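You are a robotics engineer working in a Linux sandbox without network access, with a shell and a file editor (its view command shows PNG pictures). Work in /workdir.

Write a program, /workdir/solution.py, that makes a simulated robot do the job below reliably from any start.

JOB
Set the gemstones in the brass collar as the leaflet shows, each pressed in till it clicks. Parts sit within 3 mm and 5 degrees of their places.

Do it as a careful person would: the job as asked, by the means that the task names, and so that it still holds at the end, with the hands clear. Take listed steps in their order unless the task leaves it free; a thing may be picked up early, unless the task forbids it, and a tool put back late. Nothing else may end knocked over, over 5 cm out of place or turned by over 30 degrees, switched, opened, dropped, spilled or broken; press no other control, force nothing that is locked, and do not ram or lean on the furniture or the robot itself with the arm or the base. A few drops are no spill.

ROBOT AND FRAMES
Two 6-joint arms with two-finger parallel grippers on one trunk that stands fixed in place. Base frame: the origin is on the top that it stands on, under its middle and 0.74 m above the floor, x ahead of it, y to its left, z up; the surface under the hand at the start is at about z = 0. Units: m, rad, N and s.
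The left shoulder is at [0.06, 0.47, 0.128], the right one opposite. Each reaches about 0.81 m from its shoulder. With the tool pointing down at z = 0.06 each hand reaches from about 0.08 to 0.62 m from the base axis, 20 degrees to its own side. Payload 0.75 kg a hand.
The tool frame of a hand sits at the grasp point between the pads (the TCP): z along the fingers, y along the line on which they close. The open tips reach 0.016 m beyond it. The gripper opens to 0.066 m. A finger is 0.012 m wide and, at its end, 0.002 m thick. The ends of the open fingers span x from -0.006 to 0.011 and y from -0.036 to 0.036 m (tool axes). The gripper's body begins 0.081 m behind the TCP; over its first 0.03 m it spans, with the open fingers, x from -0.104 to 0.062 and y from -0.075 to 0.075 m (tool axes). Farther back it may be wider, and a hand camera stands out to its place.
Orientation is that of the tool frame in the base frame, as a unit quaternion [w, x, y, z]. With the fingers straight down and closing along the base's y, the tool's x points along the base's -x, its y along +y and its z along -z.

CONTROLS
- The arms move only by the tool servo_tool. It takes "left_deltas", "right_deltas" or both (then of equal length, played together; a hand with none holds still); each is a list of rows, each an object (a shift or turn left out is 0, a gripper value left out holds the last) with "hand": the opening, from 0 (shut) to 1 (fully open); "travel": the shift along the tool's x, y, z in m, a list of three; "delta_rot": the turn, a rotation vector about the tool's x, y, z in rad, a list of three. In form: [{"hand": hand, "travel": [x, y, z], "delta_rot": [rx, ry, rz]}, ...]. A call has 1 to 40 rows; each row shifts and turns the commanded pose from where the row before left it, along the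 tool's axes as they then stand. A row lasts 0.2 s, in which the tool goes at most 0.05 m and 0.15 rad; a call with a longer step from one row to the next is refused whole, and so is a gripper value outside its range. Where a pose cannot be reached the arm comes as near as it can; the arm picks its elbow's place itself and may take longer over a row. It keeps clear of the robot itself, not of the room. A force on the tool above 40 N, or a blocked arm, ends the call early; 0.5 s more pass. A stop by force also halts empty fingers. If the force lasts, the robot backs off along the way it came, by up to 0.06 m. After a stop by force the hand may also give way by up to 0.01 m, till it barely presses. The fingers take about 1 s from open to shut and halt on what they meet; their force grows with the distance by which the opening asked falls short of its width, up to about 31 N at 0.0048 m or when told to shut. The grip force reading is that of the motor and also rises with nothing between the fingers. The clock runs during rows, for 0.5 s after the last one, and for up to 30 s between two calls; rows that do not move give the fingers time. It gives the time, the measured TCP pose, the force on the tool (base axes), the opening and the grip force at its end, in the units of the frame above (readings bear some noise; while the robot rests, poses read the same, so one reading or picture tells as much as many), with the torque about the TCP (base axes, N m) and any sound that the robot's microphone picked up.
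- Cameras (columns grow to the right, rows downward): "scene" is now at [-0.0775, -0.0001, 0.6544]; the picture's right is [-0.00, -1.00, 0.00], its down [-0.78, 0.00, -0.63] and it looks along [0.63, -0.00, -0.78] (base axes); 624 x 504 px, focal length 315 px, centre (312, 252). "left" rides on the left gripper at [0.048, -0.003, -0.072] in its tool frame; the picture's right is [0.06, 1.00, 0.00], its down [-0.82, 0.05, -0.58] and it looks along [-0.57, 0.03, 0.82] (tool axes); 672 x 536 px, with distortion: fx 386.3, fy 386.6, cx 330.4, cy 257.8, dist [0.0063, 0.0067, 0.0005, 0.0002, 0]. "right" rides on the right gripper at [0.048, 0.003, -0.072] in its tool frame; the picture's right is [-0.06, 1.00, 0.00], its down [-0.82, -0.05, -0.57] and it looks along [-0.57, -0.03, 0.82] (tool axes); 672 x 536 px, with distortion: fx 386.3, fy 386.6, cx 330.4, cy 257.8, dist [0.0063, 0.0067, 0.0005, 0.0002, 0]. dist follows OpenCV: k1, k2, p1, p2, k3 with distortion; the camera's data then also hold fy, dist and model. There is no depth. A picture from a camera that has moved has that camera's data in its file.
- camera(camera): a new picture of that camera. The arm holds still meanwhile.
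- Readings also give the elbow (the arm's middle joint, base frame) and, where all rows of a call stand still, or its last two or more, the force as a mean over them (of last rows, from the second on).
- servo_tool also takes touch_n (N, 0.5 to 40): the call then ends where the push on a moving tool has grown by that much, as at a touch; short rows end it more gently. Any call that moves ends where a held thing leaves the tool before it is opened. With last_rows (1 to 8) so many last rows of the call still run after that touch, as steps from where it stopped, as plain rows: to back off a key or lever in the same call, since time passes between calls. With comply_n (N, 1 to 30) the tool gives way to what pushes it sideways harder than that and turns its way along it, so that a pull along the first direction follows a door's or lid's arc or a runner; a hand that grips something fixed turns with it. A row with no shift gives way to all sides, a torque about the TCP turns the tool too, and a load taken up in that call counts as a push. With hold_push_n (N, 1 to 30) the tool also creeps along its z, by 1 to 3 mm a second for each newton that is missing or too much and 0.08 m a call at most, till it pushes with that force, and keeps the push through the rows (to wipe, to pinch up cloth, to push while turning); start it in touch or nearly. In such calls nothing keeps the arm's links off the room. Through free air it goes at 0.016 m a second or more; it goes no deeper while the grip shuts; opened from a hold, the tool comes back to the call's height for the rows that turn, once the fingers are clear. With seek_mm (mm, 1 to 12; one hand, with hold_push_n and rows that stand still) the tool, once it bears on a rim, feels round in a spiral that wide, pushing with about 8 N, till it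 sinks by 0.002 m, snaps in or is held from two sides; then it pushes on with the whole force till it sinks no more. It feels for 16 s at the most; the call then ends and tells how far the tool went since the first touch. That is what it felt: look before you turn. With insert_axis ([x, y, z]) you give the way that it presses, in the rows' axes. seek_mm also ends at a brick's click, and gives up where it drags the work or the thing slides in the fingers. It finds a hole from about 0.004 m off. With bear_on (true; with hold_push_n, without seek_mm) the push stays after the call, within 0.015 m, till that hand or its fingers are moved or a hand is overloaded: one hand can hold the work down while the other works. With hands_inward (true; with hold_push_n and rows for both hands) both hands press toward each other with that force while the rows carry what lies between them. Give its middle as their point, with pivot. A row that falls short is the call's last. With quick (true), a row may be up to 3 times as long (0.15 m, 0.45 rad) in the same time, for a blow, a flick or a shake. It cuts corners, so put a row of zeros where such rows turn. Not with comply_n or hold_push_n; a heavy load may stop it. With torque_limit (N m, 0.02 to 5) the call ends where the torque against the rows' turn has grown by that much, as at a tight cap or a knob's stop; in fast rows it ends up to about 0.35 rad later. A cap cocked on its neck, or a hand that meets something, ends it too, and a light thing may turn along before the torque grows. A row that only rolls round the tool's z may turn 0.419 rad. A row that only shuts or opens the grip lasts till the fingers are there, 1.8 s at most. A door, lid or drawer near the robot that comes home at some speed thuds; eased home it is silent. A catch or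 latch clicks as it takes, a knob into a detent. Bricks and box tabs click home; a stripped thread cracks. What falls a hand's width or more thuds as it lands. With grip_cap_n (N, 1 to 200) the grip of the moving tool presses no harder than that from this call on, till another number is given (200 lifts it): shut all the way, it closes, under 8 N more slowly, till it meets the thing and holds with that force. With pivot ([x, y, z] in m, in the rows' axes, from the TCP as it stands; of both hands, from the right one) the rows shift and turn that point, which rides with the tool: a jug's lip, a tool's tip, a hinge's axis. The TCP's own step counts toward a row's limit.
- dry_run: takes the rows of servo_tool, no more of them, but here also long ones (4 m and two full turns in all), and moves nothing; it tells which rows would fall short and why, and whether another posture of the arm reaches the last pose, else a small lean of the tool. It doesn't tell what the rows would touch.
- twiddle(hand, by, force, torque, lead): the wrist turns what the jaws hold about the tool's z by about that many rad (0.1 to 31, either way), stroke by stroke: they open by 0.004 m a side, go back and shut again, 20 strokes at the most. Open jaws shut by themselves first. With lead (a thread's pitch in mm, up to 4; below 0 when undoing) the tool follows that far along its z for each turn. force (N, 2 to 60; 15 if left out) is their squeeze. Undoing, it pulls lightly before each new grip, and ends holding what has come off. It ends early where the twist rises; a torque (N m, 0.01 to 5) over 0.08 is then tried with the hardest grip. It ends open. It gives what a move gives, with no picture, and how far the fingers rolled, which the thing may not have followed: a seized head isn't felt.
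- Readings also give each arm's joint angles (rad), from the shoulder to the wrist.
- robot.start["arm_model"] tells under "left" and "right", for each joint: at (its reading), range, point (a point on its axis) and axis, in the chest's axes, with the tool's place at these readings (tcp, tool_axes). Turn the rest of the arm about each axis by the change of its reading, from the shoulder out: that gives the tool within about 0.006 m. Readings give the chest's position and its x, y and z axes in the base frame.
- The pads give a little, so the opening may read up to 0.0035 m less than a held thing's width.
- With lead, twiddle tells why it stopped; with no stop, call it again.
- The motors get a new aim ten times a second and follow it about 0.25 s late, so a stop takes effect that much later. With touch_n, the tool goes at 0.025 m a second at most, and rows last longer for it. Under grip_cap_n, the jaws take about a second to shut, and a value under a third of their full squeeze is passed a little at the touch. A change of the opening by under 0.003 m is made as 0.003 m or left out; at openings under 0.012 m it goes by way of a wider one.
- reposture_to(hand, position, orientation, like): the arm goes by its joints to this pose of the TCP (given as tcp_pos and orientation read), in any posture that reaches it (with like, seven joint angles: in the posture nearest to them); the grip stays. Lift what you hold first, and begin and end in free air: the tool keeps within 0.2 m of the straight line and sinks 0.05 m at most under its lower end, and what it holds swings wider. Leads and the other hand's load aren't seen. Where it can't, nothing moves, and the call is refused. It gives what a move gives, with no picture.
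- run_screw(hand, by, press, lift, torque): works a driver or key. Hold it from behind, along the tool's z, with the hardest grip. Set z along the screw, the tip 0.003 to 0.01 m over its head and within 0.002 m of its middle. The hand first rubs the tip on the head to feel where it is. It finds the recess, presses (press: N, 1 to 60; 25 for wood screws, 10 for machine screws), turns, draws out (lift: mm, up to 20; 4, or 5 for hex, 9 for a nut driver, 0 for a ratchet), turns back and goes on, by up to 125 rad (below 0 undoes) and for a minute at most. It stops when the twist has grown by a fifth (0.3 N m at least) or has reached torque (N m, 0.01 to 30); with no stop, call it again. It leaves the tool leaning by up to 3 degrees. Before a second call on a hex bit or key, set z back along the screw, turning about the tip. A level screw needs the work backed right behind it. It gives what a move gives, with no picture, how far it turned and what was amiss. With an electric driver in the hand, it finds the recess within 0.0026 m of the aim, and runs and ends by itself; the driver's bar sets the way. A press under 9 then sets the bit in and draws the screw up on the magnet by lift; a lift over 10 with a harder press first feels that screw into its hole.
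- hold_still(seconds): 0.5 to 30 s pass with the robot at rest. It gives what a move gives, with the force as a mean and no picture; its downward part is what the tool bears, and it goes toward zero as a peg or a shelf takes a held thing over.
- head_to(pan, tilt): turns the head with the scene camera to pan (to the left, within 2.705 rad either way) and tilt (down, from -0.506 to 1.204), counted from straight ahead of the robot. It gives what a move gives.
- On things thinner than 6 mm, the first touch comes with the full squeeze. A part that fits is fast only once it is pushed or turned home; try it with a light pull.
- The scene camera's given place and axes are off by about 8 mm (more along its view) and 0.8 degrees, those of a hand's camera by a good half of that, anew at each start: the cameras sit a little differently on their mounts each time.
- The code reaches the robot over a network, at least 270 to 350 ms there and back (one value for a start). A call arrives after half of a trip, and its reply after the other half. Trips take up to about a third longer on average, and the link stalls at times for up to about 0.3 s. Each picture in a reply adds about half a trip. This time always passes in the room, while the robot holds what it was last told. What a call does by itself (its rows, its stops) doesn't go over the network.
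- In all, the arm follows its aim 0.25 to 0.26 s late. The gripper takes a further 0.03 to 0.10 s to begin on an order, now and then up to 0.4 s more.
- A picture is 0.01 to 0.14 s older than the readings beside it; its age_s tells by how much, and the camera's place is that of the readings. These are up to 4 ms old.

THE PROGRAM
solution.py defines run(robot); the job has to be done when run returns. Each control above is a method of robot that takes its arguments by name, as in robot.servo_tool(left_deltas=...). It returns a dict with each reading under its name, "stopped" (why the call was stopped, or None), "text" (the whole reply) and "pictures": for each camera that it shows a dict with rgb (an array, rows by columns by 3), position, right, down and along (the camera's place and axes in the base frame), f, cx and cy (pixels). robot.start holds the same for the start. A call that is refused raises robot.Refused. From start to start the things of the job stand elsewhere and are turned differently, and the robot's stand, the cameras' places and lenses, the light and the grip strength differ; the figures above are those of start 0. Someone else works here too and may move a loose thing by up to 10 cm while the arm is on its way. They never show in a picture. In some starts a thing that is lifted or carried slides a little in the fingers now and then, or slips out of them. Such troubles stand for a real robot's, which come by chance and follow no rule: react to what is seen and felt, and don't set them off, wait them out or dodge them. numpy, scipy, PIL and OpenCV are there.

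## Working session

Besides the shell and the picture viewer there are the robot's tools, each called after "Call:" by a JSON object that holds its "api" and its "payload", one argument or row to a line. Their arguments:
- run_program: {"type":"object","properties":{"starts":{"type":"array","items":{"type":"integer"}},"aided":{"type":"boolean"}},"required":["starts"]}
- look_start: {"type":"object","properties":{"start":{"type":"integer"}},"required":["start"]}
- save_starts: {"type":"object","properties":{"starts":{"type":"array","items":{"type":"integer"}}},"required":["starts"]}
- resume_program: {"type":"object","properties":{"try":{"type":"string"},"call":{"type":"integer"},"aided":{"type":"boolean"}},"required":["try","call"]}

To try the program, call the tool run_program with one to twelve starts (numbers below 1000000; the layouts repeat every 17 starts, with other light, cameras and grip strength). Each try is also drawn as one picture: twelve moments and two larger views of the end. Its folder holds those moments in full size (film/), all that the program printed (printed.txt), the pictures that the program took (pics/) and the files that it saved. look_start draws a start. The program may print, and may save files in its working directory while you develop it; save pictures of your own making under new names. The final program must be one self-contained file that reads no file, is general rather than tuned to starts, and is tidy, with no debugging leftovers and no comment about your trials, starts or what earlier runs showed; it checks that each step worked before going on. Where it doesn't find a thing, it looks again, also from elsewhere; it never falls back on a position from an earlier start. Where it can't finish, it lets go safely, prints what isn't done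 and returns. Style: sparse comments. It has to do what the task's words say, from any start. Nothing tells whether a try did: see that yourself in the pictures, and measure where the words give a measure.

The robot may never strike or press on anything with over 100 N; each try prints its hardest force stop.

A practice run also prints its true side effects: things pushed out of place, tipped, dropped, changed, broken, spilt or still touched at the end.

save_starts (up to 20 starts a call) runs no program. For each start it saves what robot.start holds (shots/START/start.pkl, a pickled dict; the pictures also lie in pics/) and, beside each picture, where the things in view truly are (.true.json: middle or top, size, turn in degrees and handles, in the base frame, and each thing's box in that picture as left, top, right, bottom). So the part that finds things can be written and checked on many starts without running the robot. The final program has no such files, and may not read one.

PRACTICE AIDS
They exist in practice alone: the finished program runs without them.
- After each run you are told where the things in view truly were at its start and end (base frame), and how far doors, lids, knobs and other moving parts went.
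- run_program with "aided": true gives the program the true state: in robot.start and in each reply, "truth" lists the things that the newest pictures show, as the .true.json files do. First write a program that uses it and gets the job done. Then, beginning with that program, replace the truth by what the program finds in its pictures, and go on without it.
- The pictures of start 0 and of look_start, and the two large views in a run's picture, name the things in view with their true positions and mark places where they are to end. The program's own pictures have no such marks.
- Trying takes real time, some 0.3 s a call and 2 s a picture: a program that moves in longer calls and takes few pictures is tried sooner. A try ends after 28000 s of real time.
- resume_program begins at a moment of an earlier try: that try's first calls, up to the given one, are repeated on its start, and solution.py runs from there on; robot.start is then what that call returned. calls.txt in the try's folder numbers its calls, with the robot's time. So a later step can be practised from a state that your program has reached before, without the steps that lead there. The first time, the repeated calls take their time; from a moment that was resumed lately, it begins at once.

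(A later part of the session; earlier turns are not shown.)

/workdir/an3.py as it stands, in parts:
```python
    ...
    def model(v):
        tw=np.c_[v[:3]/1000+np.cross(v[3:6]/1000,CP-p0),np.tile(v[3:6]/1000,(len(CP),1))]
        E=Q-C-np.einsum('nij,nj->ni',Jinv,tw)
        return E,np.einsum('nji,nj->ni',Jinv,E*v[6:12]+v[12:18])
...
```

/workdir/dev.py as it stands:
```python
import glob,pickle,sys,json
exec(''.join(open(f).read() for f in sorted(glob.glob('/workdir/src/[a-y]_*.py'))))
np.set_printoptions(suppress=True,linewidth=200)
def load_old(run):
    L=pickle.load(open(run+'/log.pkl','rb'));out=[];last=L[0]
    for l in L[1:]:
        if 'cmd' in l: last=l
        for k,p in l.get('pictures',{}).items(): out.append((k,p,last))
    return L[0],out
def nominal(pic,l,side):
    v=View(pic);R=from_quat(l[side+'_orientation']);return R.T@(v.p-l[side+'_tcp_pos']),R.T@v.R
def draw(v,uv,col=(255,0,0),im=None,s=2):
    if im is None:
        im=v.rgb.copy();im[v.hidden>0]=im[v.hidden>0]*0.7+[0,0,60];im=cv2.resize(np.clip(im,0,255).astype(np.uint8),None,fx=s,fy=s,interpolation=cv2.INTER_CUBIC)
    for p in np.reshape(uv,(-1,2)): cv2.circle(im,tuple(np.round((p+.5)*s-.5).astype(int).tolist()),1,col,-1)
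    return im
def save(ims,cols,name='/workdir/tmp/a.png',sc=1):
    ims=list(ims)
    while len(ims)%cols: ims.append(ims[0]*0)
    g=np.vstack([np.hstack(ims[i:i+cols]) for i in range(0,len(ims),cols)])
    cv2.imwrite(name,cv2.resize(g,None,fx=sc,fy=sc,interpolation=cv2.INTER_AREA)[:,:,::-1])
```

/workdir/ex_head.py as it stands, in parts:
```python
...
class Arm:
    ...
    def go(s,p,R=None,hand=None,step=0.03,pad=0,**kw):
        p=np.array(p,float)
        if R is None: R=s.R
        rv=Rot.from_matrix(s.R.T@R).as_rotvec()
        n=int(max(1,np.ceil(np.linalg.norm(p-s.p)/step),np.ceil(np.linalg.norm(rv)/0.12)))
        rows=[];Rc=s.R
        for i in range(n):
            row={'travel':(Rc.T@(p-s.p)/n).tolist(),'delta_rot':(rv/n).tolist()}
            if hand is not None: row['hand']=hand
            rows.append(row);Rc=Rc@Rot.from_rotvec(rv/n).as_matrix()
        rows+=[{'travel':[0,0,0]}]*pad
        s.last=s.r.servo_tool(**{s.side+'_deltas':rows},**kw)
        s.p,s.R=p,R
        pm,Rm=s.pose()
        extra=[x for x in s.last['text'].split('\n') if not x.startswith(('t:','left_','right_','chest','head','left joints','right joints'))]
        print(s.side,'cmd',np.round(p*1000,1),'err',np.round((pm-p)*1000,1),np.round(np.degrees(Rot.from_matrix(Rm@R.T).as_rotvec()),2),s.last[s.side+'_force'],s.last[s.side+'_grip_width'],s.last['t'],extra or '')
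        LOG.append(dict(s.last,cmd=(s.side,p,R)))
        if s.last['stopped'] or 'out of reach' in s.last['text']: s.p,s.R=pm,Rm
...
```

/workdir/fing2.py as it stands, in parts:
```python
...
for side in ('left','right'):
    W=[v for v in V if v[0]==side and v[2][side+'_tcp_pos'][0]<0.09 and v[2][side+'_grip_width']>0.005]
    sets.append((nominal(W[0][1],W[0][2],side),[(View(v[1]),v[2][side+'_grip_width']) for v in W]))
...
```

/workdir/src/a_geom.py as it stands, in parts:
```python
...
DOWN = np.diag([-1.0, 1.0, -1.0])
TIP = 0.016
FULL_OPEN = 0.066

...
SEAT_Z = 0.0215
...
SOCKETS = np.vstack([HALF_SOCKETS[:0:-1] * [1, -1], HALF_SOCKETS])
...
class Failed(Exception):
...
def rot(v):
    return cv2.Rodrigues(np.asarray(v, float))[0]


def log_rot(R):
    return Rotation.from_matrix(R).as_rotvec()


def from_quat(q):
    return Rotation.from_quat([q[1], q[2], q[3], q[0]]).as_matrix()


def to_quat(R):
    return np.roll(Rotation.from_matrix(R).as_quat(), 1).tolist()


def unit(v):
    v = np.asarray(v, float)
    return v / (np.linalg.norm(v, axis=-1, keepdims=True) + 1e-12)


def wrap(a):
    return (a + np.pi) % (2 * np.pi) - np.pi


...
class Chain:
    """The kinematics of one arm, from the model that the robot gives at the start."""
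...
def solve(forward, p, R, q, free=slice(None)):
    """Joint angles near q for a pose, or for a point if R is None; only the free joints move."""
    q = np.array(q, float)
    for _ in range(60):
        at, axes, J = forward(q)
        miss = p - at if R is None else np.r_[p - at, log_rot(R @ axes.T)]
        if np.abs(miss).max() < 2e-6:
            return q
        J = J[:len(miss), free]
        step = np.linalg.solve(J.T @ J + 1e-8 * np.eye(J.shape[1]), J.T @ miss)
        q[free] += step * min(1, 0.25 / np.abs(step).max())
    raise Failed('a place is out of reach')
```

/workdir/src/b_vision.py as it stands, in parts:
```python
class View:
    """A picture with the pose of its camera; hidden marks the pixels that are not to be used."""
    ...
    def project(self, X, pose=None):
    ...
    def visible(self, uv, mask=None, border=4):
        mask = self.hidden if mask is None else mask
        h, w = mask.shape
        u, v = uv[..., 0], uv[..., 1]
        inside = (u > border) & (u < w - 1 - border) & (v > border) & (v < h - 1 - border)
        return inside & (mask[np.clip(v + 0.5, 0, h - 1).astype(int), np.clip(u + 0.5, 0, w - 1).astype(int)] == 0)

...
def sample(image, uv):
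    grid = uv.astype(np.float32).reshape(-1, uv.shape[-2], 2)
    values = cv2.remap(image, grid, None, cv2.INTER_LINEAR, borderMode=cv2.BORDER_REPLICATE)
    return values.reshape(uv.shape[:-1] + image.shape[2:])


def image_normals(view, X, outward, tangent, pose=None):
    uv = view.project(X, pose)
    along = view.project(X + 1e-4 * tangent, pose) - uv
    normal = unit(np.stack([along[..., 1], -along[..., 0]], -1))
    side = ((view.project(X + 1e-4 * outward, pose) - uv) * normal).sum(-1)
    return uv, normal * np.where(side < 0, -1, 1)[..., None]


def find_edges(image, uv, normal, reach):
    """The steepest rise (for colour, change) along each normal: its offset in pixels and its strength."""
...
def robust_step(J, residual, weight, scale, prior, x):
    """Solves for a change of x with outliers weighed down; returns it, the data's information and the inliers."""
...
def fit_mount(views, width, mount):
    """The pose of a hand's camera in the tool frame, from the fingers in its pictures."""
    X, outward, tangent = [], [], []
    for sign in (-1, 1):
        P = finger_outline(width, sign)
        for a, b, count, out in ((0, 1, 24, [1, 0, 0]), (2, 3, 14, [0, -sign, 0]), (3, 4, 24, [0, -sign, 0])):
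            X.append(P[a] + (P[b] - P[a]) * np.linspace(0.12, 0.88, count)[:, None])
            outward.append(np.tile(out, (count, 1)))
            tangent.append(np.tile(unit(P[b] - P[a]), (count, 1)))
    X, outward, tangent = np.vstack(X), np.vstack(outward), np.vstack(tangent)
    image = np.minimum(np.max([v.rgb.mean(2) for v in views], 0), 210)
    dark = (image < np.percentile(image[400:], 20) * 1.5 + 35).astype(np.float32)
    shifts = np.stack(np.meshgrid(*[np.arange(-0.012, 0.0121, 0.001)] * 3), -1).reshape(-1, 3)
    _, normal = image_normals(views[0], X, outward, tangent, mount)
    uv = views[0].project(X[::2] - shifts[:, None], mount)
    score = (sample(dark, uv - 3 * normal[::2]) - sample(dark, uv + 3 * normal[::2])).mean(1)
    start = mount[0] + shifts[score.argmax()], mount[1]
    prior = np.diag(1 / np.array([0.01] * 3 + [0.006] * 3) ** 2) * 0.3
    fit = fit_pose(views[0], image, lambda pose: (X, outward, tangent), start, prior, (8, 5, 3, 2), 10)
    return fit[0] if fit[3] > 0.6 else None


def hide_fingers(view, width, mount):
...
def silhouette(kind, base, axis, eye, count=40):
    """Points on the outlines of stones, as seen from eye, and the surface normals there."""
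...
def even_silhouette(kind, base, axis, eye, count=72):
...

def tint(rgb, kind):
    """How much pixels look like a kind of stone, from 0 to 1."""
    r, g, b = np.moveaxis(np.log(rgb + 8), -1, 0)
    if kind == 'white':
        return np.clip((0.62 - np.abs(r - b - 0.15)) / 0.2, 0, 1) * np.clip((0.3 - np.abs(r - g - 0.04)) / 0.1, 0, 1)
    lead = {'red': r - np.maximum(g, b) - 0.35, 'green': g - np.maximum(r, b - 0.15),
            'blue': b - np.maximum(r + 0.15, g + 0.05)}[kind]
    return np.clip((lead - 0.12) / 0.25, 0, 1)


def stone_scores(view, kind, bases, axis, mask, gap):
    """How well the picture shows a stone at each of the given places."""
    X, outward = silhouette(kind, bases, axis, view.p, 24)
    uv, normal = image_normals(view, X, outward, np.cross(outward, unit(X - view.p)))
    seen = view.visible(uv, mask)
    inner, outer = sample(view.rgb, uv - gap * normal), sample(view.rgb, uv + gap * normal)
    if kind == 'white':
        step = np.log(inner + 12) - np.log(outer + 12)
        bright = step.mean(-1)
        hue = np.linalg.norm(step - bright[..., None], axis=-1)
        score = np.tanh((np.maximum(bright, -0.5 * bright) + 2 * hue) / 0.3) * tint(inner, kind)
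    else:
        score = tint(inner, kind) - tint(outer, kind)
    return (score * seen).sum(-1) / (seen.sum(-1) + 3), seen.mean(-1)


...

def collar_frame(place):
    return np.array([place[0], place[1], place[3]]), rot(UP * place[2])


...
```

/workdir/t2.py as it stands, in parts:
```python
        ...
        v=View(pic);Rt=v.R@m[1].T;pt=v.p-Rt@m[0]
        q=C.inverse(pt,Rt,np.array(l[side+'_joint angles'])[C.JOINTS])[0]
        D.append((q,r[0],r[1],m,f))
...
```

View /workdir/tmp/a.png

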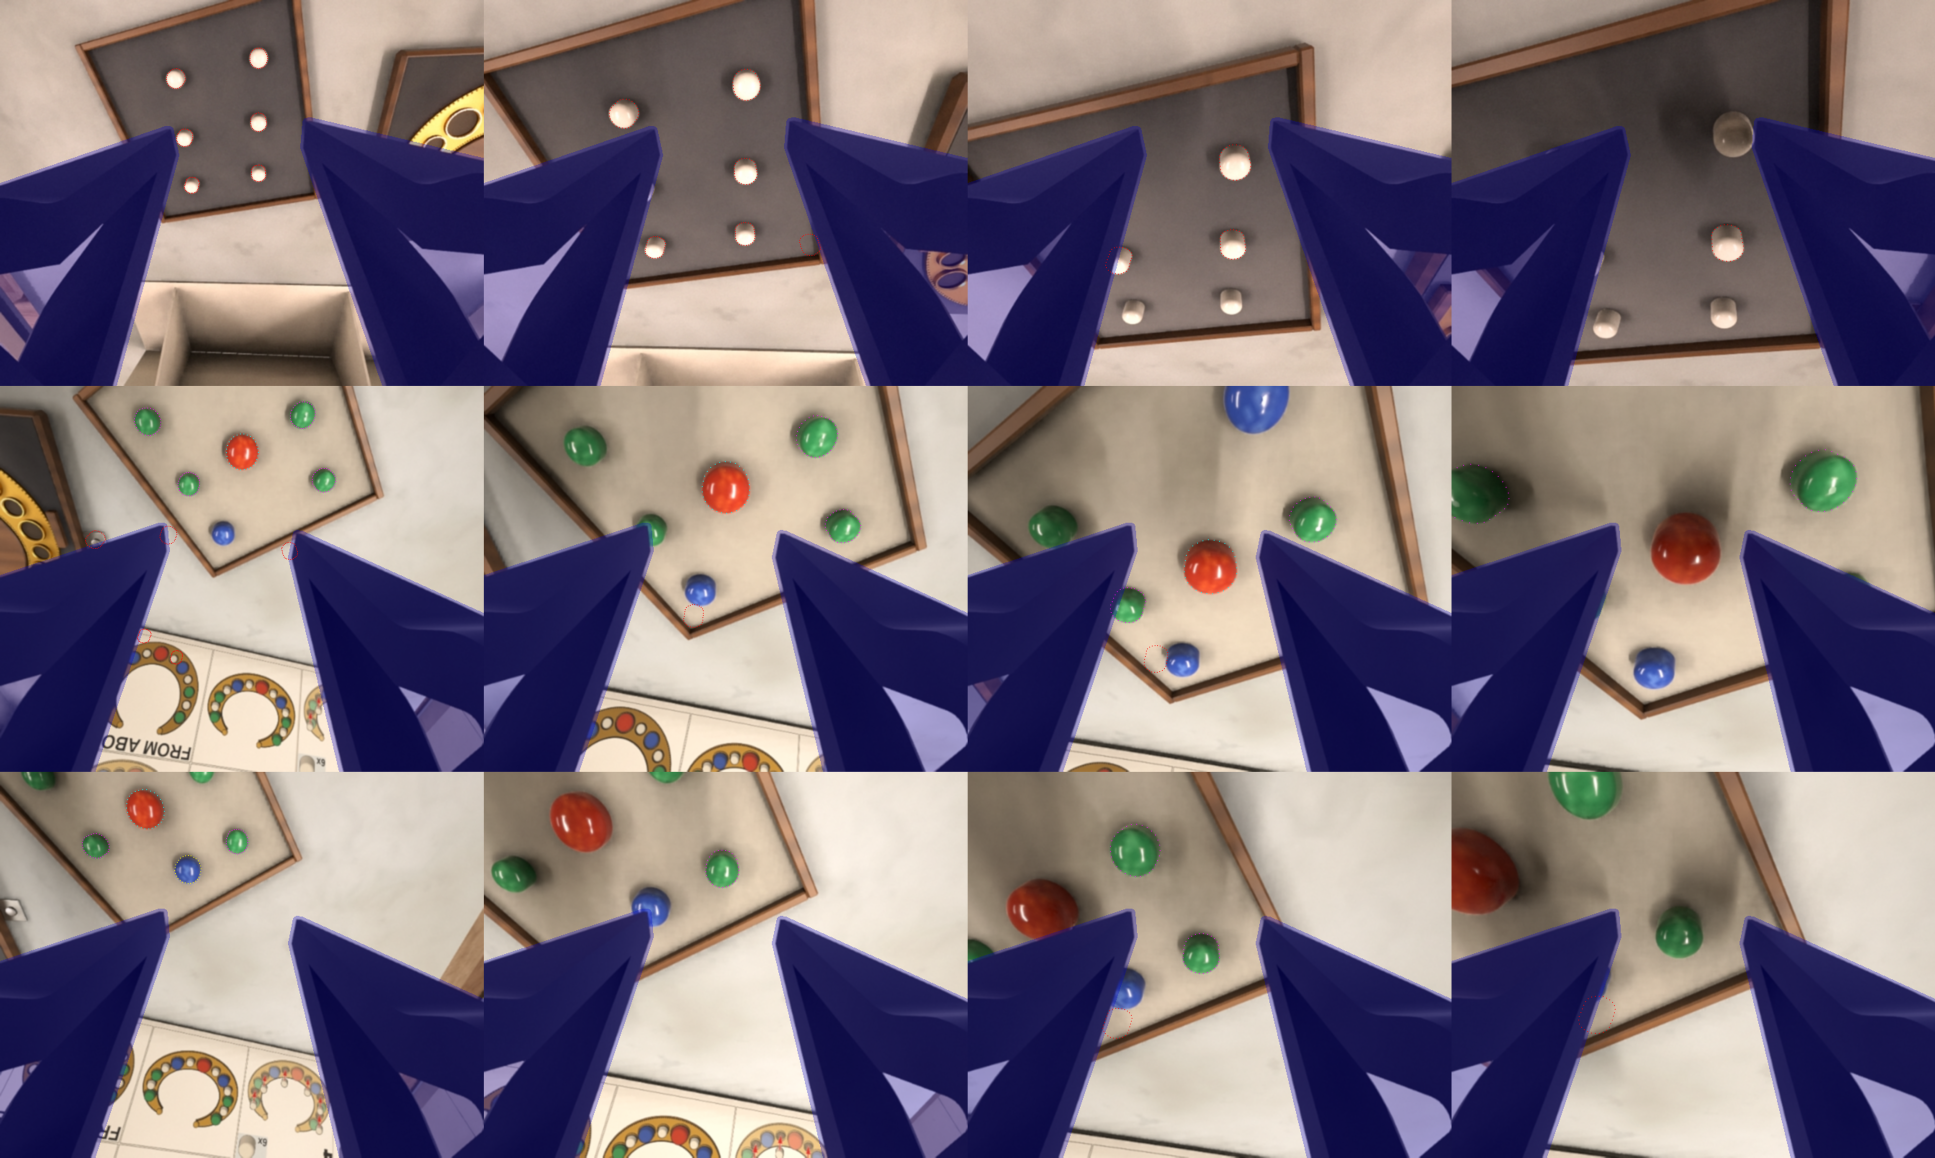

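```bash
cd /workdir && python3 - <<'E'
s=open('src/b_vision.py').read()
i=s.index('def stone_scores');j=s.index('def collar_frame')
s=s[:i]+'''def apparent_radius(view, kind, base):
    return STONES[kind][0] * view.K[0, 0] / np.linalg.norm(base - view.p)


def stone_scores(view, kind, bases, axis, mask, gap):
    """How well the picture shows a stone at each of the given places."""
    X, outward = silhouette(kind, bases, axis, view.p, 24)
    uv, normal = image_normals(view, X, outward, np.cross(outward, unit(X - view.p)))
    seen = view.visible(uv, mask)
    inner, outer = sample(view.rgb, uv - gap * normal), sample(view.rgb, uv + gap * normal)
    if kind == 'white':
        step = np.log(inner + 12) - np.log(outer + 12)
        bright = step.mean(-1)
        hue = np.linalg.norm(step - bright[..., None], axis=-1)
        score = np.tanh((np.maximum(bright, -0.5 * bright) + 2 * hue) / 0.3) * tint(inner, kind)
    else:
        score = tint(inner, kind) - tint(outer, kind)
    return (score * seen).sum(-1) / np.maximum(seen.sum(-1), 18)


class Sighting:
    """A stone fitted to its outline: the middle of its foot, the fit's information and how sure it is."""

    def __init__(self, view, kind, base, axis, spread, mask):
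        prior, x = np.linalg.inv(spread) * 0.5, np.zeros(3)
        size = apparent_radius(view, kind, base)
        for reach in (max(3, round(size / 7)), 3, 2.5, 2):
            X, outward = even_silhouette(kind, base + x, axis, view.p)
            uv, normal = image_normals(view, X, outward, np.cross(outward, unit(X - view.p)))
            offset, strength = find_edges(view.rgb, uv, normal, reach)
            seen = view.visible(uv, mask)
            weight = np.clip((strength - 5) / 15, 0, 1) * seen
            J = np.stack([((view.project(X + d) - uv) * normal).sum(1) / 1e-5 for d in 1e-5 * np.eye(3)], 1)
            step, self.info, inliers = robust_step(J, offset, weight, max(1.0, reach / 3), prior, x)
            x += step
        self.kind, self.base = kind, base + x
        self.outline = (inliers & (weight > 0)).sum() / max(seen.sum(), 50)
        self.score = stone_scores(view, kind, self.base, axis, mask, max(2.5, size / 8))
        self.sure = self.outline > 0.75 and self.score > 0.55


def search_stone(view, kind, base, axis, mask, ways, reach, spread):
    """The best sighting of a stone within reach of base, along the given ways."""
    radius = STONES[kind][0]
    steps = np.linspace(-reach, reach, 2 * int(np.ceil(7 * reach / radius)) + 1)
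    bases = base + np.stack(np.meshgrid(*[steps] * len(ways)), -1).reshape(-1, len(ways)) @ np.array(ways)
    scores = stone_scores(view, kind, bases, axis, mask, max(2, apparent_radius(view, kind, base) / 6))
    near = np.linalg.norm(bases - bases[scores.argmax()], axis=1) < 0.4 * radius
    weight = np.exp(30 * (scores - scores.max())) * near
    return Sighting(view, kind, weight @ bases / weight.sum(), axis, spread, mask)


def spot_stones(view, kind, z, mask):
    """Sightings of the stones of a kind that stand at about height z."""
    cell = 0.0015
    radius, wall, dome = STONES[kind]
    steps = np.arange(-1.3, 1.3, cell / (view.p[2] - z)) * (view.p[2] - z)
    grid = np.stack([*np.meshgrid(view.p[0] + steps, view.p[1] + steps), np.full((len(steps),) * 2, z)], -1)
    uv = view.project(grid + UP * (wall + dome) / 2)
    rgb = sample(view.rgb, uv)
    look = np.log(rgb.min(2) + 12) if kind == 'white' else tint(rgb, kind)
    size = radius / cell
    response = cv2.GaussianBlur(look, (0, 0), 0.55 * size) - cv2.GaussianBlur(look, (0, 0), 1.2 * size)
    peaks = (response == cv2.dilate(response, np.ones((9, 9)))) & (response > 0.06) & view.visible(uv, mask)
    found = [search_stone(view, kind, base, UP, mask, np.eye(3)[:2], 0.003, np.eye(3) * 0.01 ** 2)
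             for base in grid[peaks][np.argsort(-response[peaks])[:25]]]
    return [stone for stone in found if stone.sure]


'''+s[j:]
open('src/b_vision.py','w').write(s)
E
cat > t3.py <<'E'
from dev import *
import time
st,V=load_old('runs/005_start2')
ims=[];ALL=[]
for side in ('right','left'):
    W=[v for v in V if v[0]==side];m=nominal(W[0][1],W[0][2],side)
    f=fit_mount([View(W[0][1])],0.066,m)
    for s_,pic,l in W[5:]:
        v=View(pic);hide_fingers(v,l[side+'_grip_width'],f)
        Rt=v.R@m[1].T;pt=v.p-Rt@m[0]
        v.p=pt+Rt@(f[0]+[0.0035,0,0]);v.R=Rt@f[1]
        im=None;o=[];t=time.time()
        for kind in STONES:
            for s in spot_stones(v,kind,TRAY_Z,v.hidden):
                o.append((kind[0],round(float(s.score),2),round(float(s.outline),2),round(s.base[2]*1000,1).item()));ALL.append((v,s))
        print(side,round(pt[2],3),round(time.time()-t,2),o)
for kind in STONES:
    D=[]
    for v,s in ALL:
        if s.kind==kind and apparent_radius(v,kind,s.base)>15 and s.outline>0.9:
            X,o=even_silhouette(kind,s.base,UP,v.p);uv,n=image_normals(v,X,o,np.cross(o,unit(X-v.p)));off,stg=find_edges(v.rgb,uv,n,2.5)
            ok=v.visible(uv)&(stg>12);D.append((v,s.base,(uv+n*off[:,None])[ok]))
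            if len([1 for i in ims if i[0]==kind])<6:
                c=v.project(s.base+[0,0,0.006]).astype(int);im=draw(v,uv,(0,255,255),s=4);x0,y0=np.clip(c*4-200,0,[672*4-400,536*4-400]);ims.append((kind,im[y0:y0+400,x0:x0+400]))
    r0,w0,d0=STONES[kind]
    def res(x):
        STONES[kind]=(r0,x[0],x[1]);o=[]
        for (v,b,P),d in zip(D,x[2:].reshape(-1,3)):
            X,ou=even_silhouette(kind,b+d,UP,v.p,200);uv,n=image_normals(v,X,ou,np.cross(ou,unit(X-v.p)))
            k=np.linalg.norm(P[:,None]-uv,axis=2).argmin(1);o.append(((P-uv[k])*n[k]).sum(1))
        return np.concatenate(o)
    s=least_squares(res,np.r_[w0,d0,np.zeros(3*len(D))],x_scale=1e-3,diff_step=None,loss='soft_l1',f_scale=0.4,max_nfev=8);print(kind,len(D),(s.x[:2]*1000).round(2),np.median(np.abs(s.fun)),np.median(np.abs(res(np.r_[w0,d0,np.zeros(3*len(D))]))))
save([i[1] for i in ims],6,sc=0.8)
E
python3 t3.py
```

```text
right 0.192 0.17 [('w', 0.97, 1.0, 0.6), ('w', 1.0, 0.92, -2.9), ('w', 0.97, 0.92, 3.1), ('w', 0.99, 0.89, 1.4), ('w', 0.96, 0.96, 4.5), ('w', 0.95, 0.93, 3.0)]
right 0.097 0.14 [('w', 0.97, 1.0, 0.5), ('w', 0.97, 1.0, 2.6), ('w', 0.94, 0.99, 4.7), ('w', 0.94, 0.96, 3.3), ('w', 0.94, 0.93, 6.5)]
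right 0.058 0.1 [('w', 0.66, 0.76, 0.1), ('w', 0.94, 0.99, 4.4), ('w', 0.94, 0.94, 6.0)]
right 0.035 0.07 [('w', 0.95, 0.97, 5.6)]
left 0.193 0.22 [('r', 1.0, 1.0, -5.4), ('b', 0.69, 1.0, -3.0), ('g', 0.84, 0.96, -1.4), ('g', 1.0, 1.0, -8.9), ('g', 0.9, 0.99, -0.8), ('g', 0.86, 0.96, 0.7)]
left 0.102 0.17 [('r', 0.81, 0.99, 1.9), ('b', 0.7, 0.99, -1.6), ('g', 0.73, 0.89, 3.7), ('g', 0.77, 0.96, -0.1), ('g', 0.76, 1.0, 2.3), ('g', 0.6, 0.96, -3.0)]
left 0.061 0.15 [('r', 0.92, 1.0, 1.7), ('b', 0.79, 1.0, -0.5), ('g', 0.83, 0.98, -0.7), ('g', 0.7, 0.96, 3.6), ('g', 0.81, 0.94, -0.3)]
left 0.038 0.1 [('r', 0.88, 0.94, 2.8), ('b', 0.8, 0.99, 0.8), ('g', 0.75, 0.92, 4.8), ('g', 0.69, 0.9, 1.1)]
left 0.196 0.21 [('b', 0.87, 0.96, -2.0), ('w', 0.59, 0.83, -13.6), ('w', 0.62, 0.81, 0.6)]
left 0.1 0.14 [('b', 0.68, 0.94, 2.1)]
left 0.061 0.11 [('r', 0.72, 0.78, 3.3), ('b', 0.64, 0.99, 1.7), ('g', 0.75, 0.92, 2.9), ('g', 0.61, 1.0, 5.4)]
left 0.038 0.08 [('b', 0.66, 0.96, 5.1), ('g', 0.71, 0.94, 4.3)]
left 0.192 0.2 [('r', 0.93, 1.0, -2.0), ('b', 0.72, 1.0, -2.9), ('g', 0.87, 1.0, -4.3), ('g', 0.99, 1.0, -4.4)]
left 0.1 0.16 [('r', 0.89, 0.97, 0.1), ('g', 0.82, 1.0, -2.4), ('g', 0.67, 0.92, 2.0)]
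left 0.059 0.12 [('r', 0.95, 1.0, 0.1), ('g', 0.74, 0.96, 0.8), ('g', 0.68, 0.92, 2.5)]
left 0.038 0.09 [('r', 0.71, 0.86, 1.4), ('g', 0.66, 0.96, 2.7)]
red 7 [9.65 7.36] 0.1982331112078669 0.19469063745236076
blue 8 [9.66 5.82] 0.131361601550713 0.10806490410966477
green 15 [10.34  3.29] 0.1722142802779503 0.15234345197571292
white 5 [7.81 4.98] 0.17593198879345245 0.21455712764214113
```

View /workdir/tmp/a.png

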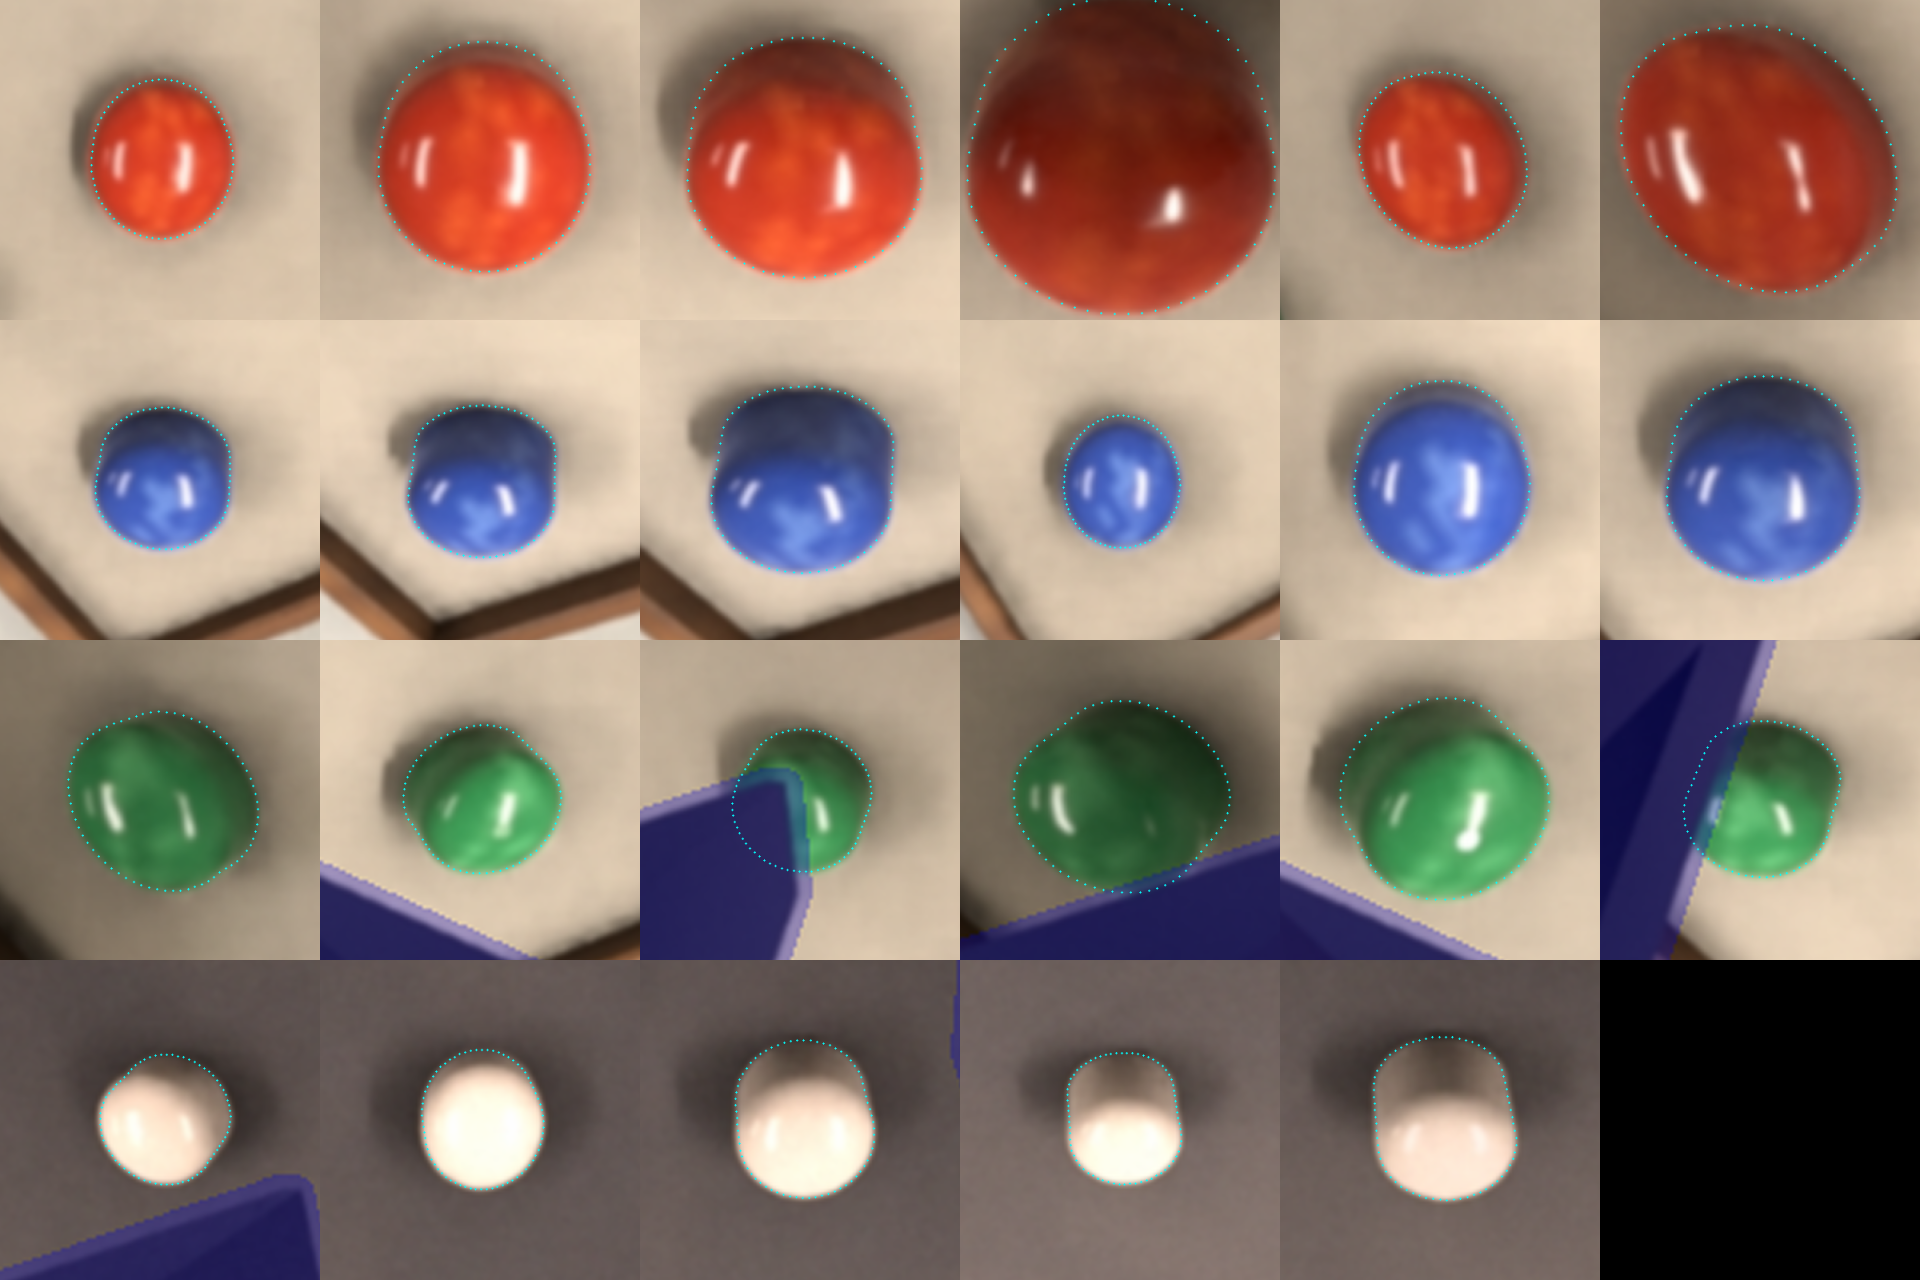

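```bash
cd /workdir && python3 - <<'E'
s=open('src/b_vision.py').read()
i=s.index('def tint');j=s.index('def apparent_radius')
s=s[:i]+'''def tint(rgb, kind):
    """How far the colour of pixels leans toward a kind of stone; above 0 it may be that kind."""
    r, g, b = np.moveaxis(np.log(rgb + 8), -1, 0)
    if kind == 'red':
        return r - np.maximum(g, b) - 0.47
    if kind == 'green':
        return g - np.maximum(r, b - 0.15) - 0.1
    if kind == 'blue':
        return b - np.maximum(r + 0.15, g + 0.05) - 0.1
    return np.minimum(0.62 - np.abs(r - b - 0.15), 0.6 - 2 * np.abs(r - g - 0.04))


def likeness(rgb, kind):
    return np.clip(tint(rgb, kind) / 0.2, 0, 1)


'''+s[j:]
s=s.replace("/ 0.3) * tint(inner, kind)","/ 0.3) * likeness(inner, kind)")
s=s.replace('''        score = tint(inner, kind) - tint(outer, kind)
    return (score * seen).sum(-1) / np.maximum(seen.sum(-1), 18)
''','''        score = np.tanh((tint(inner, kind) - tint(outer, kind)) / 0.25)
    core = likeness(sample(view.rgb, (uv + uv.mean(-2, keepdims=True)) / 2), kind).mean(-1)
    return (score * seen).sum(-1) / np.maximum(seen.sum(-1), 18) * np.minimum(2 * core, 1)
''')
s=s.replace("if kind == 'white' else tint(rgb, kind)\n    size","if kind == 'white' else likeness(rgb, kind)\n    size")
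open('src/b_vision.py','w').write(s)
E
sed -i 's/^for kind in STONES:$/for kind in []:/; s/^save.*//' t3.py; python3 t3.py
cat > src/c_model.py <<'E'


class Model:
    """A Kalman filter for the errors of both arms, the place of the collar and that of the stone in question.

    An arm's errors are six joint offsets, three sags under gravity, and a shift and a turn of its fingers."""
    ARM = {'left': slice(0, 15), 'right': slice(15, 30)}
    COLLAR = slice(30, 34)
    STONE = slice(34, 37)

    def __init__(self):
        mean = np.r_[np.zeros(6), 10, -15, 1, 3, np.zeros(5)] / 1000
        spread = np.r_[20, 20, 25, 40, 40, 40, 12, 12, 12, 1.5, 1.5, 1.5, 6, 6, 6] / 1000
        self.x = np.r_[mean, mean, np.zeros(7)]
        self.P = np.diag(np.r_[spread, spread, np.ones(7)] ** 2)

    def restart(self, part, value, spread):
        self.x[part] = value
        self.P[part, :] = self.P[:, part] = 0
        self.P[part, part] = np.diag(np.square(spread))

    def drift(self, side, way):
        joints = np.arange(6) + self.ARM[side].start
        self.P[joints, joints] += 0.0015 ** 2 * np.abs(way)

    def update(self, misfit, info, noise, limit):
        """Takes in a measurement, unless it lies over limit standard deviations from what is expected."""
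        covariance = np.linalg.inv(info / 9 + np.eye(len(info))) + noise
        x = self.x
        for _ in range(2):
            miss = misfit(x)
            H = np.stack([(misfit(x + d) - miss) / 1e-6 for d in 1e-6 * np.eye(len(x))], 1)
            surprise = H @ (x - self.x) - miss
            inverse = np.linalg.inv(H @ self.P @ H.T + covariance)
            gain = self.P @ H.T @ inverse
            x = self.x + gain @ surprise
        if surprise @ inverse @ surprise > limit ** 2:
            return False
        keep = np.eye(len(x)) - gain @ H
        self.x, self.P = x, keep @ self.P @ keep.T + gain @ covariance @ gain.T
        return True

    def on_collar(self, point):
        origin, R = collar_frame(self.x[self.COLLAR])
        return origin + R @ point

    def seat(self, k):
        return self.on_collar(np.r_[SOCKETS[k], SEAT_Z])
E
cat > src/d_arm.py <<'E'


class Arm:
    """One arm with its camera. Its joints stick within a band about the command, which every move allows for."""
    STIFFNESS = np.array([60.0, 120, 160, 25, 30, 20])
    WRIST = [3, 4]

    def __init__(self, robot, side, model):
        self.robot, self.side, self.model = robot, side, model
        self.sign = 1 if side == 'left' else -1
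        self.chain = Chain(robot.start, side)
        self.shoulder = self.chain.points[0]
        self.rising = np.array([-3.0, 2, 3, -1, -4, -4]) / 1000
        self.falling = np.array([3.0, 36, 19, 1, 5, 4]) / 1000
        self.read(robot.start)
        self.command = self.q
        view = View(robot.start['pictures'][side])
        p, R, _ = self.chain.forward(self.q)
        self.given_mount = self.mount = R.T @ (view.p - p), R.T @ view.R

    def read(self, reply):
        p, R = np.array(reply[self.side + '_tcp_pos']), from_quat(reply[self.side + '_orientation'])
        self.q = solve(self.chain.forward, p, R, np.array(reply[self.side + '_joint angles'])[Chain.JOINTS])
        self.width = reply[self.side + '_grip_width']
        self.text = reply['text'].lower()

    def hand(self, q, point=FINGERTIPS, x=None):
        """The true place of a point of the hand, the hand's axes and the Jacobian, at given joint readings."""
        errors = (self.model.x if x is None else x)[Model.ARM[self.side]]
        sag = np.zeros(6)
        sag[[1, 2, 4]] = errors[6:9] * self.chain.forward(q)[2][2, [1, 2, 4]]
        p, R, J = self.chain.forward(q + errors[:6] + sag)
        axes = R @ rot(errors[12:])
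        lever = R @ (errors[9:12] + FINGERTIPS) + axes @ (point - FINGERTIPS)
        J[:3] += np.cross(J[3:].T, lever).T
        return p + lever, axes, J

    def where(self, point=FINGERTIPS):
        return self.hand(self.q, point)[0]

    def joints_for(self, p, R, point=FINGERTIPS):
        q = solve(lambda q: self.hand(q, point), p, R, self.q)
        q[5] = wrap(q[5])
        if (np.abs(q - self.chain.limits.mean(1)) > np.ptp(self.chain.limits, axis=1) / 2 - 0.06).any():
            raise Failed('a place is out of reach')
        return q

    def camera(self, q, x=None):
        p, R, _ = self.hand(q, self.mount[0], x)
        return p, R @ self.mount[1]

    def look(self):
        view = View(self.robot.camera(camera=self.side)['pictures'][self.side])
        R = view.R @ self.given_mount[1].T
        view.q = solve(self.chain.forward, view.p - R @ self.given_mount[0], R, self.q)
        view.p, view.R = self.camera(view.q)
        hide_fingers(view, self.width, self.mount)
        return view

    def anchor(self):
        """Ties the robot's commanded pose to a known one, close to where the arm is."""
        command = self.q - (self.rising + self.falling) / 2
        p, R, _ = self.chain.forward(command)
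        self.read(self.robot.reposture_to(hand=self.side, position=p.tolist(), orientation=to_quat(R),
                                          like=np.insert(command, 2, 0).tolist()))
        self.command = command

    def send(self, commands, opening=None):
        """Plays joint commands as rows, and tells whether all of them ran."""
        rows, before = [], self.q
        p, R, _ = self.chain.forward(self.command)
        for a, b in zip([self.command] + list(commands), commands):
            count = int(np.abs(b - a).max() / 0.13) + 1
            for k in range(1, count + 1):
                to, axes, _ = self.chain.forward(a + (b - a) * k / count)
                rows.append({'travel': (R.T @ (to - p)).tolist(), 'delta_rot': log_rot(R.T @ axes).tolist()})
                p, R = to, axes
        if opening is not None:
            rows[0]['hand'] = float(np.clip(opening / FULL_OPEN, 0, 1))
        self.command = commands[-1]
        self.read(self.robot.servo_tool(**{self.side + '_deltas': rows}))
        self.model.drift(self.side, self.q - before)
        return True

    def follow(self, path, opening=None, caution=0.0):
        """Moves the joints along a path, leading each by the band in which it sticks."""
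        command, at, commands = self.command, self.q, []
        heading = np.zeros(6)
        margin = caution * (self.falling - self.rising)
        lag = self.q - self.command
        rising = np.minimum(self.rising + margin, lag) if caution else self.rising
        falling = np.maximum(self.falling - margin, lag) if caution else self.falling
        for q in path:
            way = np.sign(q - at) * (np.abs(q - at) > 0.0003)
            command = np.where(way > 0, q - rising, np.where(way < 0, q - falling, command))
            at, heading = np.where(way != 0, q, at), np.where(way != 0, way, heading)
            commands.append(command)
        before = self.q
        done = self.send(commands + [command], opening)
        lag = self.q - self.command
        if done:
            slid = (self.q - before) * heading > 0.0015
            self.rising += 0.7 * (lag - self.rising) * (slid & (heading > 0) | (lag < self.rising))
            self.falling += 0.7 * (lag - self.falling) * (slid & (heading < 0) | (lag > self.falling))
        return done

    def move(self, p, R=None, point=FINGERTIPS, opening=None, speed=0.025):
        """Takes a point of the hand to p along a straight line."""
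        forward = lambda q: self.hand(q, point)
        start, axes, _ = forward(self.q)
        goal = self.joints_for(p, axes if R is None else R, point)
        turn = np.linalg.norm((goal - self.q)[[0, 5]], 1)
        count = int(np.clip(1.3 * max(np.linalg.norm(p - start) / speed, turn / 0.1), 2, 36))
        times = np.arange(1, count + 1) / count
        path = []
        for share in times - 0.3 * np.sin(2 * np.pi * times) / (2 * np.pi):
            near = self.q + share * (goal - self.q)
            path.append(solve(forward, start + share * (p - start), forward(near)[1], near))
        return self.follow(path, opening)

    def landing(self, p, point):
        """The joints at which the point is at p, if only the shoulder and the wrist move."""
        return solve(lambda q: self.hand(q, point), p, None, self.q, [1] + self.WRIST)

    def aim(self, p, point, tolerance):
        """Turns the wrist till lowering the shoulder alone brings the point to p."""
        for _ in range(6):
            way = (self.landing(p, point) - self.q) * np.isin(np.arange(6), self.WRIST)
            misses = np.abs(way) * np.linalg.norm(self.hand(self.q, point)[2][:3], axis=0)
            if np.linalg.norm(misses) < tolerance:
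                return True
            self.follow([self.q + way * (misses > tolerance / 2)], caution=0.15)
        return False

    def lower(self, z, point):
        """Lowers the point to height z by the shoulder alone."""
        for _ in range(3):
            p, _, J = self.hand(self.q, point)
            if p[2] < z + 0.0005:
                return True
            way = np.eye(6)[1] * (z - p[2]) / J[2, 1]
            count = int((p[2] - z) / 0.003) + 1
            self.follow([self.q + way * k / count for k in range(1, count + 1)], caution=0.04)
        return self.where(point)[2] < z + 0.001

    def pressing(self, force, point):
        """What has to be added to the command so that the point presses straight down with this force."""
        return -force * self.hand(self.q, point)[2][2] / self.STIFFNESS

    def grip(self, opening):
        self.send([self.command] * 3, opening)
E
python3 - <<'E'
s=open('/workdir/src/a_geom.py').read()
s=s.replace("TIP = 0.016\n","FINGERTIPS = np.array([0.0, 0.0, 0.016])\n")
open('/workdir/src/a_geom.py','w').write(s)
E
grep -n "TIP\b" src/*.py; grep -n "reposture" -A6 runs/005_start2/out.txt | head; head -30 runs/005_start2/out.txt; head -20 runs/005_start2/calls.txt | cut -c1-250
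```

```text
right 0.192 0.18 [('w', 0.97, 1.0, 0.6), ('w', 1.0, 0.92, -2.9), ('w', 0.97, 0.92, 3.1), ('w', 0.99, 0.89, 1.4), ('w', 0.96, 0.96, 4.5), ('w', 0.95, 0.93, 3.0)]
right 0.097 0.14 [('w', 0.97, 1.0, 0.5), ('w', 0.97, 1.0, 2.6), ('w', 0.94, 0.99, 4.7), ('w', 0.94, 0.96, 3.3), ('w', 0.94, 0.93, 6.5)]
right 0.058 0.1 [('w', 0.66, 0.76, 0.1), ('w', 0.94, 0.99, 4.4), ('w', 0.94, 0.94, 6.0)]
right 0.035 0.07 [('w', 0.95, 0.97, 5.6)]
left 0.193 0.23 [('r', 1.0, 1.0, -5.3), ('b', 0.98, 1.0, -3.1), ('g', 0.95, 0.96, -1.4), ('g', 0.95, 0.96, 0.7), ('g', 0.99, 1.0, -8.9), ('g', 0.96, 0.99, -0.7)]
left 0.102 0.17 [('r', 0.98, 0.99, 1.9), ('b', 0.99, 0.99, -1.6), ('g', 0.9, 0.89, 3.8), ('g', 0.92, 0.96, -0.1), ('g', 0.92, 1.0, 2.3), ('g', 0.8, 0.96, -2.8)]
left 0.061 0.16 [('r', 0.99, 1.0, 1.7), ('b', 0.99, 1.0, -0.5), ('g', 0.94, 0.98, -0.7), ('g', 0.9, 0.96, 3.6), ('g', 0.85, 0.94, -0.4)]
left 0.038 0.1 [('r', 0.98, 0.93, 2.8), ('b', 0.99, 0.99, 0.8), ('g', 0.9, 0.92, 4.8), ('g', 0.85, 0.9, 1.1)]
left 0.196 0.22 [('r', 0.63, 0.78, -5.1), ('b', 0.99, 0.97, -2.0), ('g', 0.59, 0.82, -7.8), ('w', 0.59, 0.83, -12.9), ('w', 0.61, 0.81, 1.1)]
left 0.1 0.15 [('b', 0.97, 0.94, 2.1)]
left 0.061 0.12 [('r', 0.72, 0.8, 3.1), ('b', 0.99, 0.99, 1.7), ('g', 0.92, 0.93, 2.9), ('g', 0.83, 1.0, 5.4)]
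left 0.038 0.09 [('b', 0.97, 0.96, 5.1), ('g', 0.84, 0.92, 4.3)]
left 0.192 0.21 [('r', 0.99, 1.0, -2.0), ('b', 0.98, 1.0, -2.8), ('g', 0.95, 1.0, -4.3), ('g', 0.98, 1.0, -4.3)]
left 0.1 0.17 [('r', 0.99, 0.97, 0.1), ('b', 0.98, 0.96, -0.7), ('g', 0.88, 0.92, 2.0), ('g', 0.93, 1.0, -2.4)]
left 0.059 0.14 [('r', 0.99, 1.0, 0.1), ('b', 0.72, 0.8, -0.6), ('g', 0.92, 0.96, 0.8), ('g', 0.89, 0.92, 2.5)]
left 0.038 0.1 [('r', 0.81, 0.86, 1.4), ('g', 0.9, 0.96, 2.7)]
every row is in reach
right cmd [ 200. -200.  200.] err [ 2.1  2.2 -1.1] [-0.34 -0.11 -0.11] [5.7, 9.0, 5.1] 0.0661 2.4 
t: 3.5
left_tcp_pos: [0.317, 0.274, 0.287]
left_orientation: [-0.003, 0.001, 1.0, 0.003]
left_force: [-4.4, 2.9, -5.2]
left_moment: [-0.13, -0.25, -0.01]
left_grip_width: 0.0661
left_grasp_force: 0.0
left_joint angles: [0.653, -0.098, 0.0, 1.487, 0.0, 1.761, 0.649]
left_elbow: [0.0837, 0.452, 0.432]
right_tcp_pos: [0.2, -0.2001, 0.189]
right_orientation: [-0.001, 0.001, 1.0, -0.003]
right_force: [1.5, 3.8, 5.4]
right_moment: [-0.32, 0.1, -0.03]
right_grip_width: 0.0661
right_grasp_force: 0.0
right_joint angles: [1.093, -0.168, 0.0, 1.888, 0.0, 1.428, 1.094]
right_elbow: [0.064, -0.462, 0.4338]
chest position: [0.0001, -0.0002, 0.1279]
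chest axes: [[1.0, 0.0, 0.0], [0.0, 1.0, 0.0], [0.0, 0.0, 1.0]]
head pan, tilt: [0.031, 0.862]
right cmd [  80. -160.   60.] err [ 1.8 -0.9  0.7] [-0.11 -0.11 -0.11] [0.6, 2.8, 5.2] 0.0661 5.7 
right cmd [  80. -160.   60.] err [ 1.2 -0.8 -0.3] [-0.11 -0.11 -0.11] [1.6, 1.5, 5.2] 0.0661 7.5 
right cmd [  80. -160.   60.] err [ 0.9 -1.1 -1.3] [-0.34 -0.11  0.  ] [0.6, -3.0, 1.6] 0.0461 10.0 
right cmd [  80. -160.   60.] err [ 0.8 -1.2 -1.7] [-0.23 -0.11  0.  ] [0.7, 2.9, 4.0] 0.0281 12.6 
right cmd [  80. -160.   60.] err [ 0.7 -2.  -1.8] [-0.34 -0.11  0.  ] [1.9, 1.8, 2.0] 0.0149 15.5 
right cmd [  80. -160.   60.] err [ 0.6 -2.2 -2.1] [-0.46 -0.11  0.  ] [-0.2, -2.1, 3.2] 0.0 17.9 
right cmd [  80. -160.   60.] err [ 0.6 -2.2 -2.2] [-0.46 -0.11  0.  ] [-0.1, -1.9, 1.5] 0.0463 20.9 
right cmd [250. -40.  60.] err [-3.  -2.4 -4.6] [-0.57  0.34  0.  ] [-6.0, -13.3, -1.2] 0.0463 23.1 
1 0.2 s dry_run
2 2.4 s servo_tool
3 3.5 s reposture_to
4 5.7 s servo_tool
5 7.5 s servo_tool
6 7.8 s camera
7 10.0 s servo_tool
8 10.3 s camera
9 12.6 s servo_tool
10 12.9 s camera
11 15.5 s servo_tool
12 15.8 s camera
13 17.9 s servo_tool
14 18.3 s camera
15 20.9 s servo_tool
16 23.1 s servo_tool
17 24.5 s servo_tool
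18 25.9 s servo_tool
19 27.3 s servo_tool
20 28.7 s servo_tool
```

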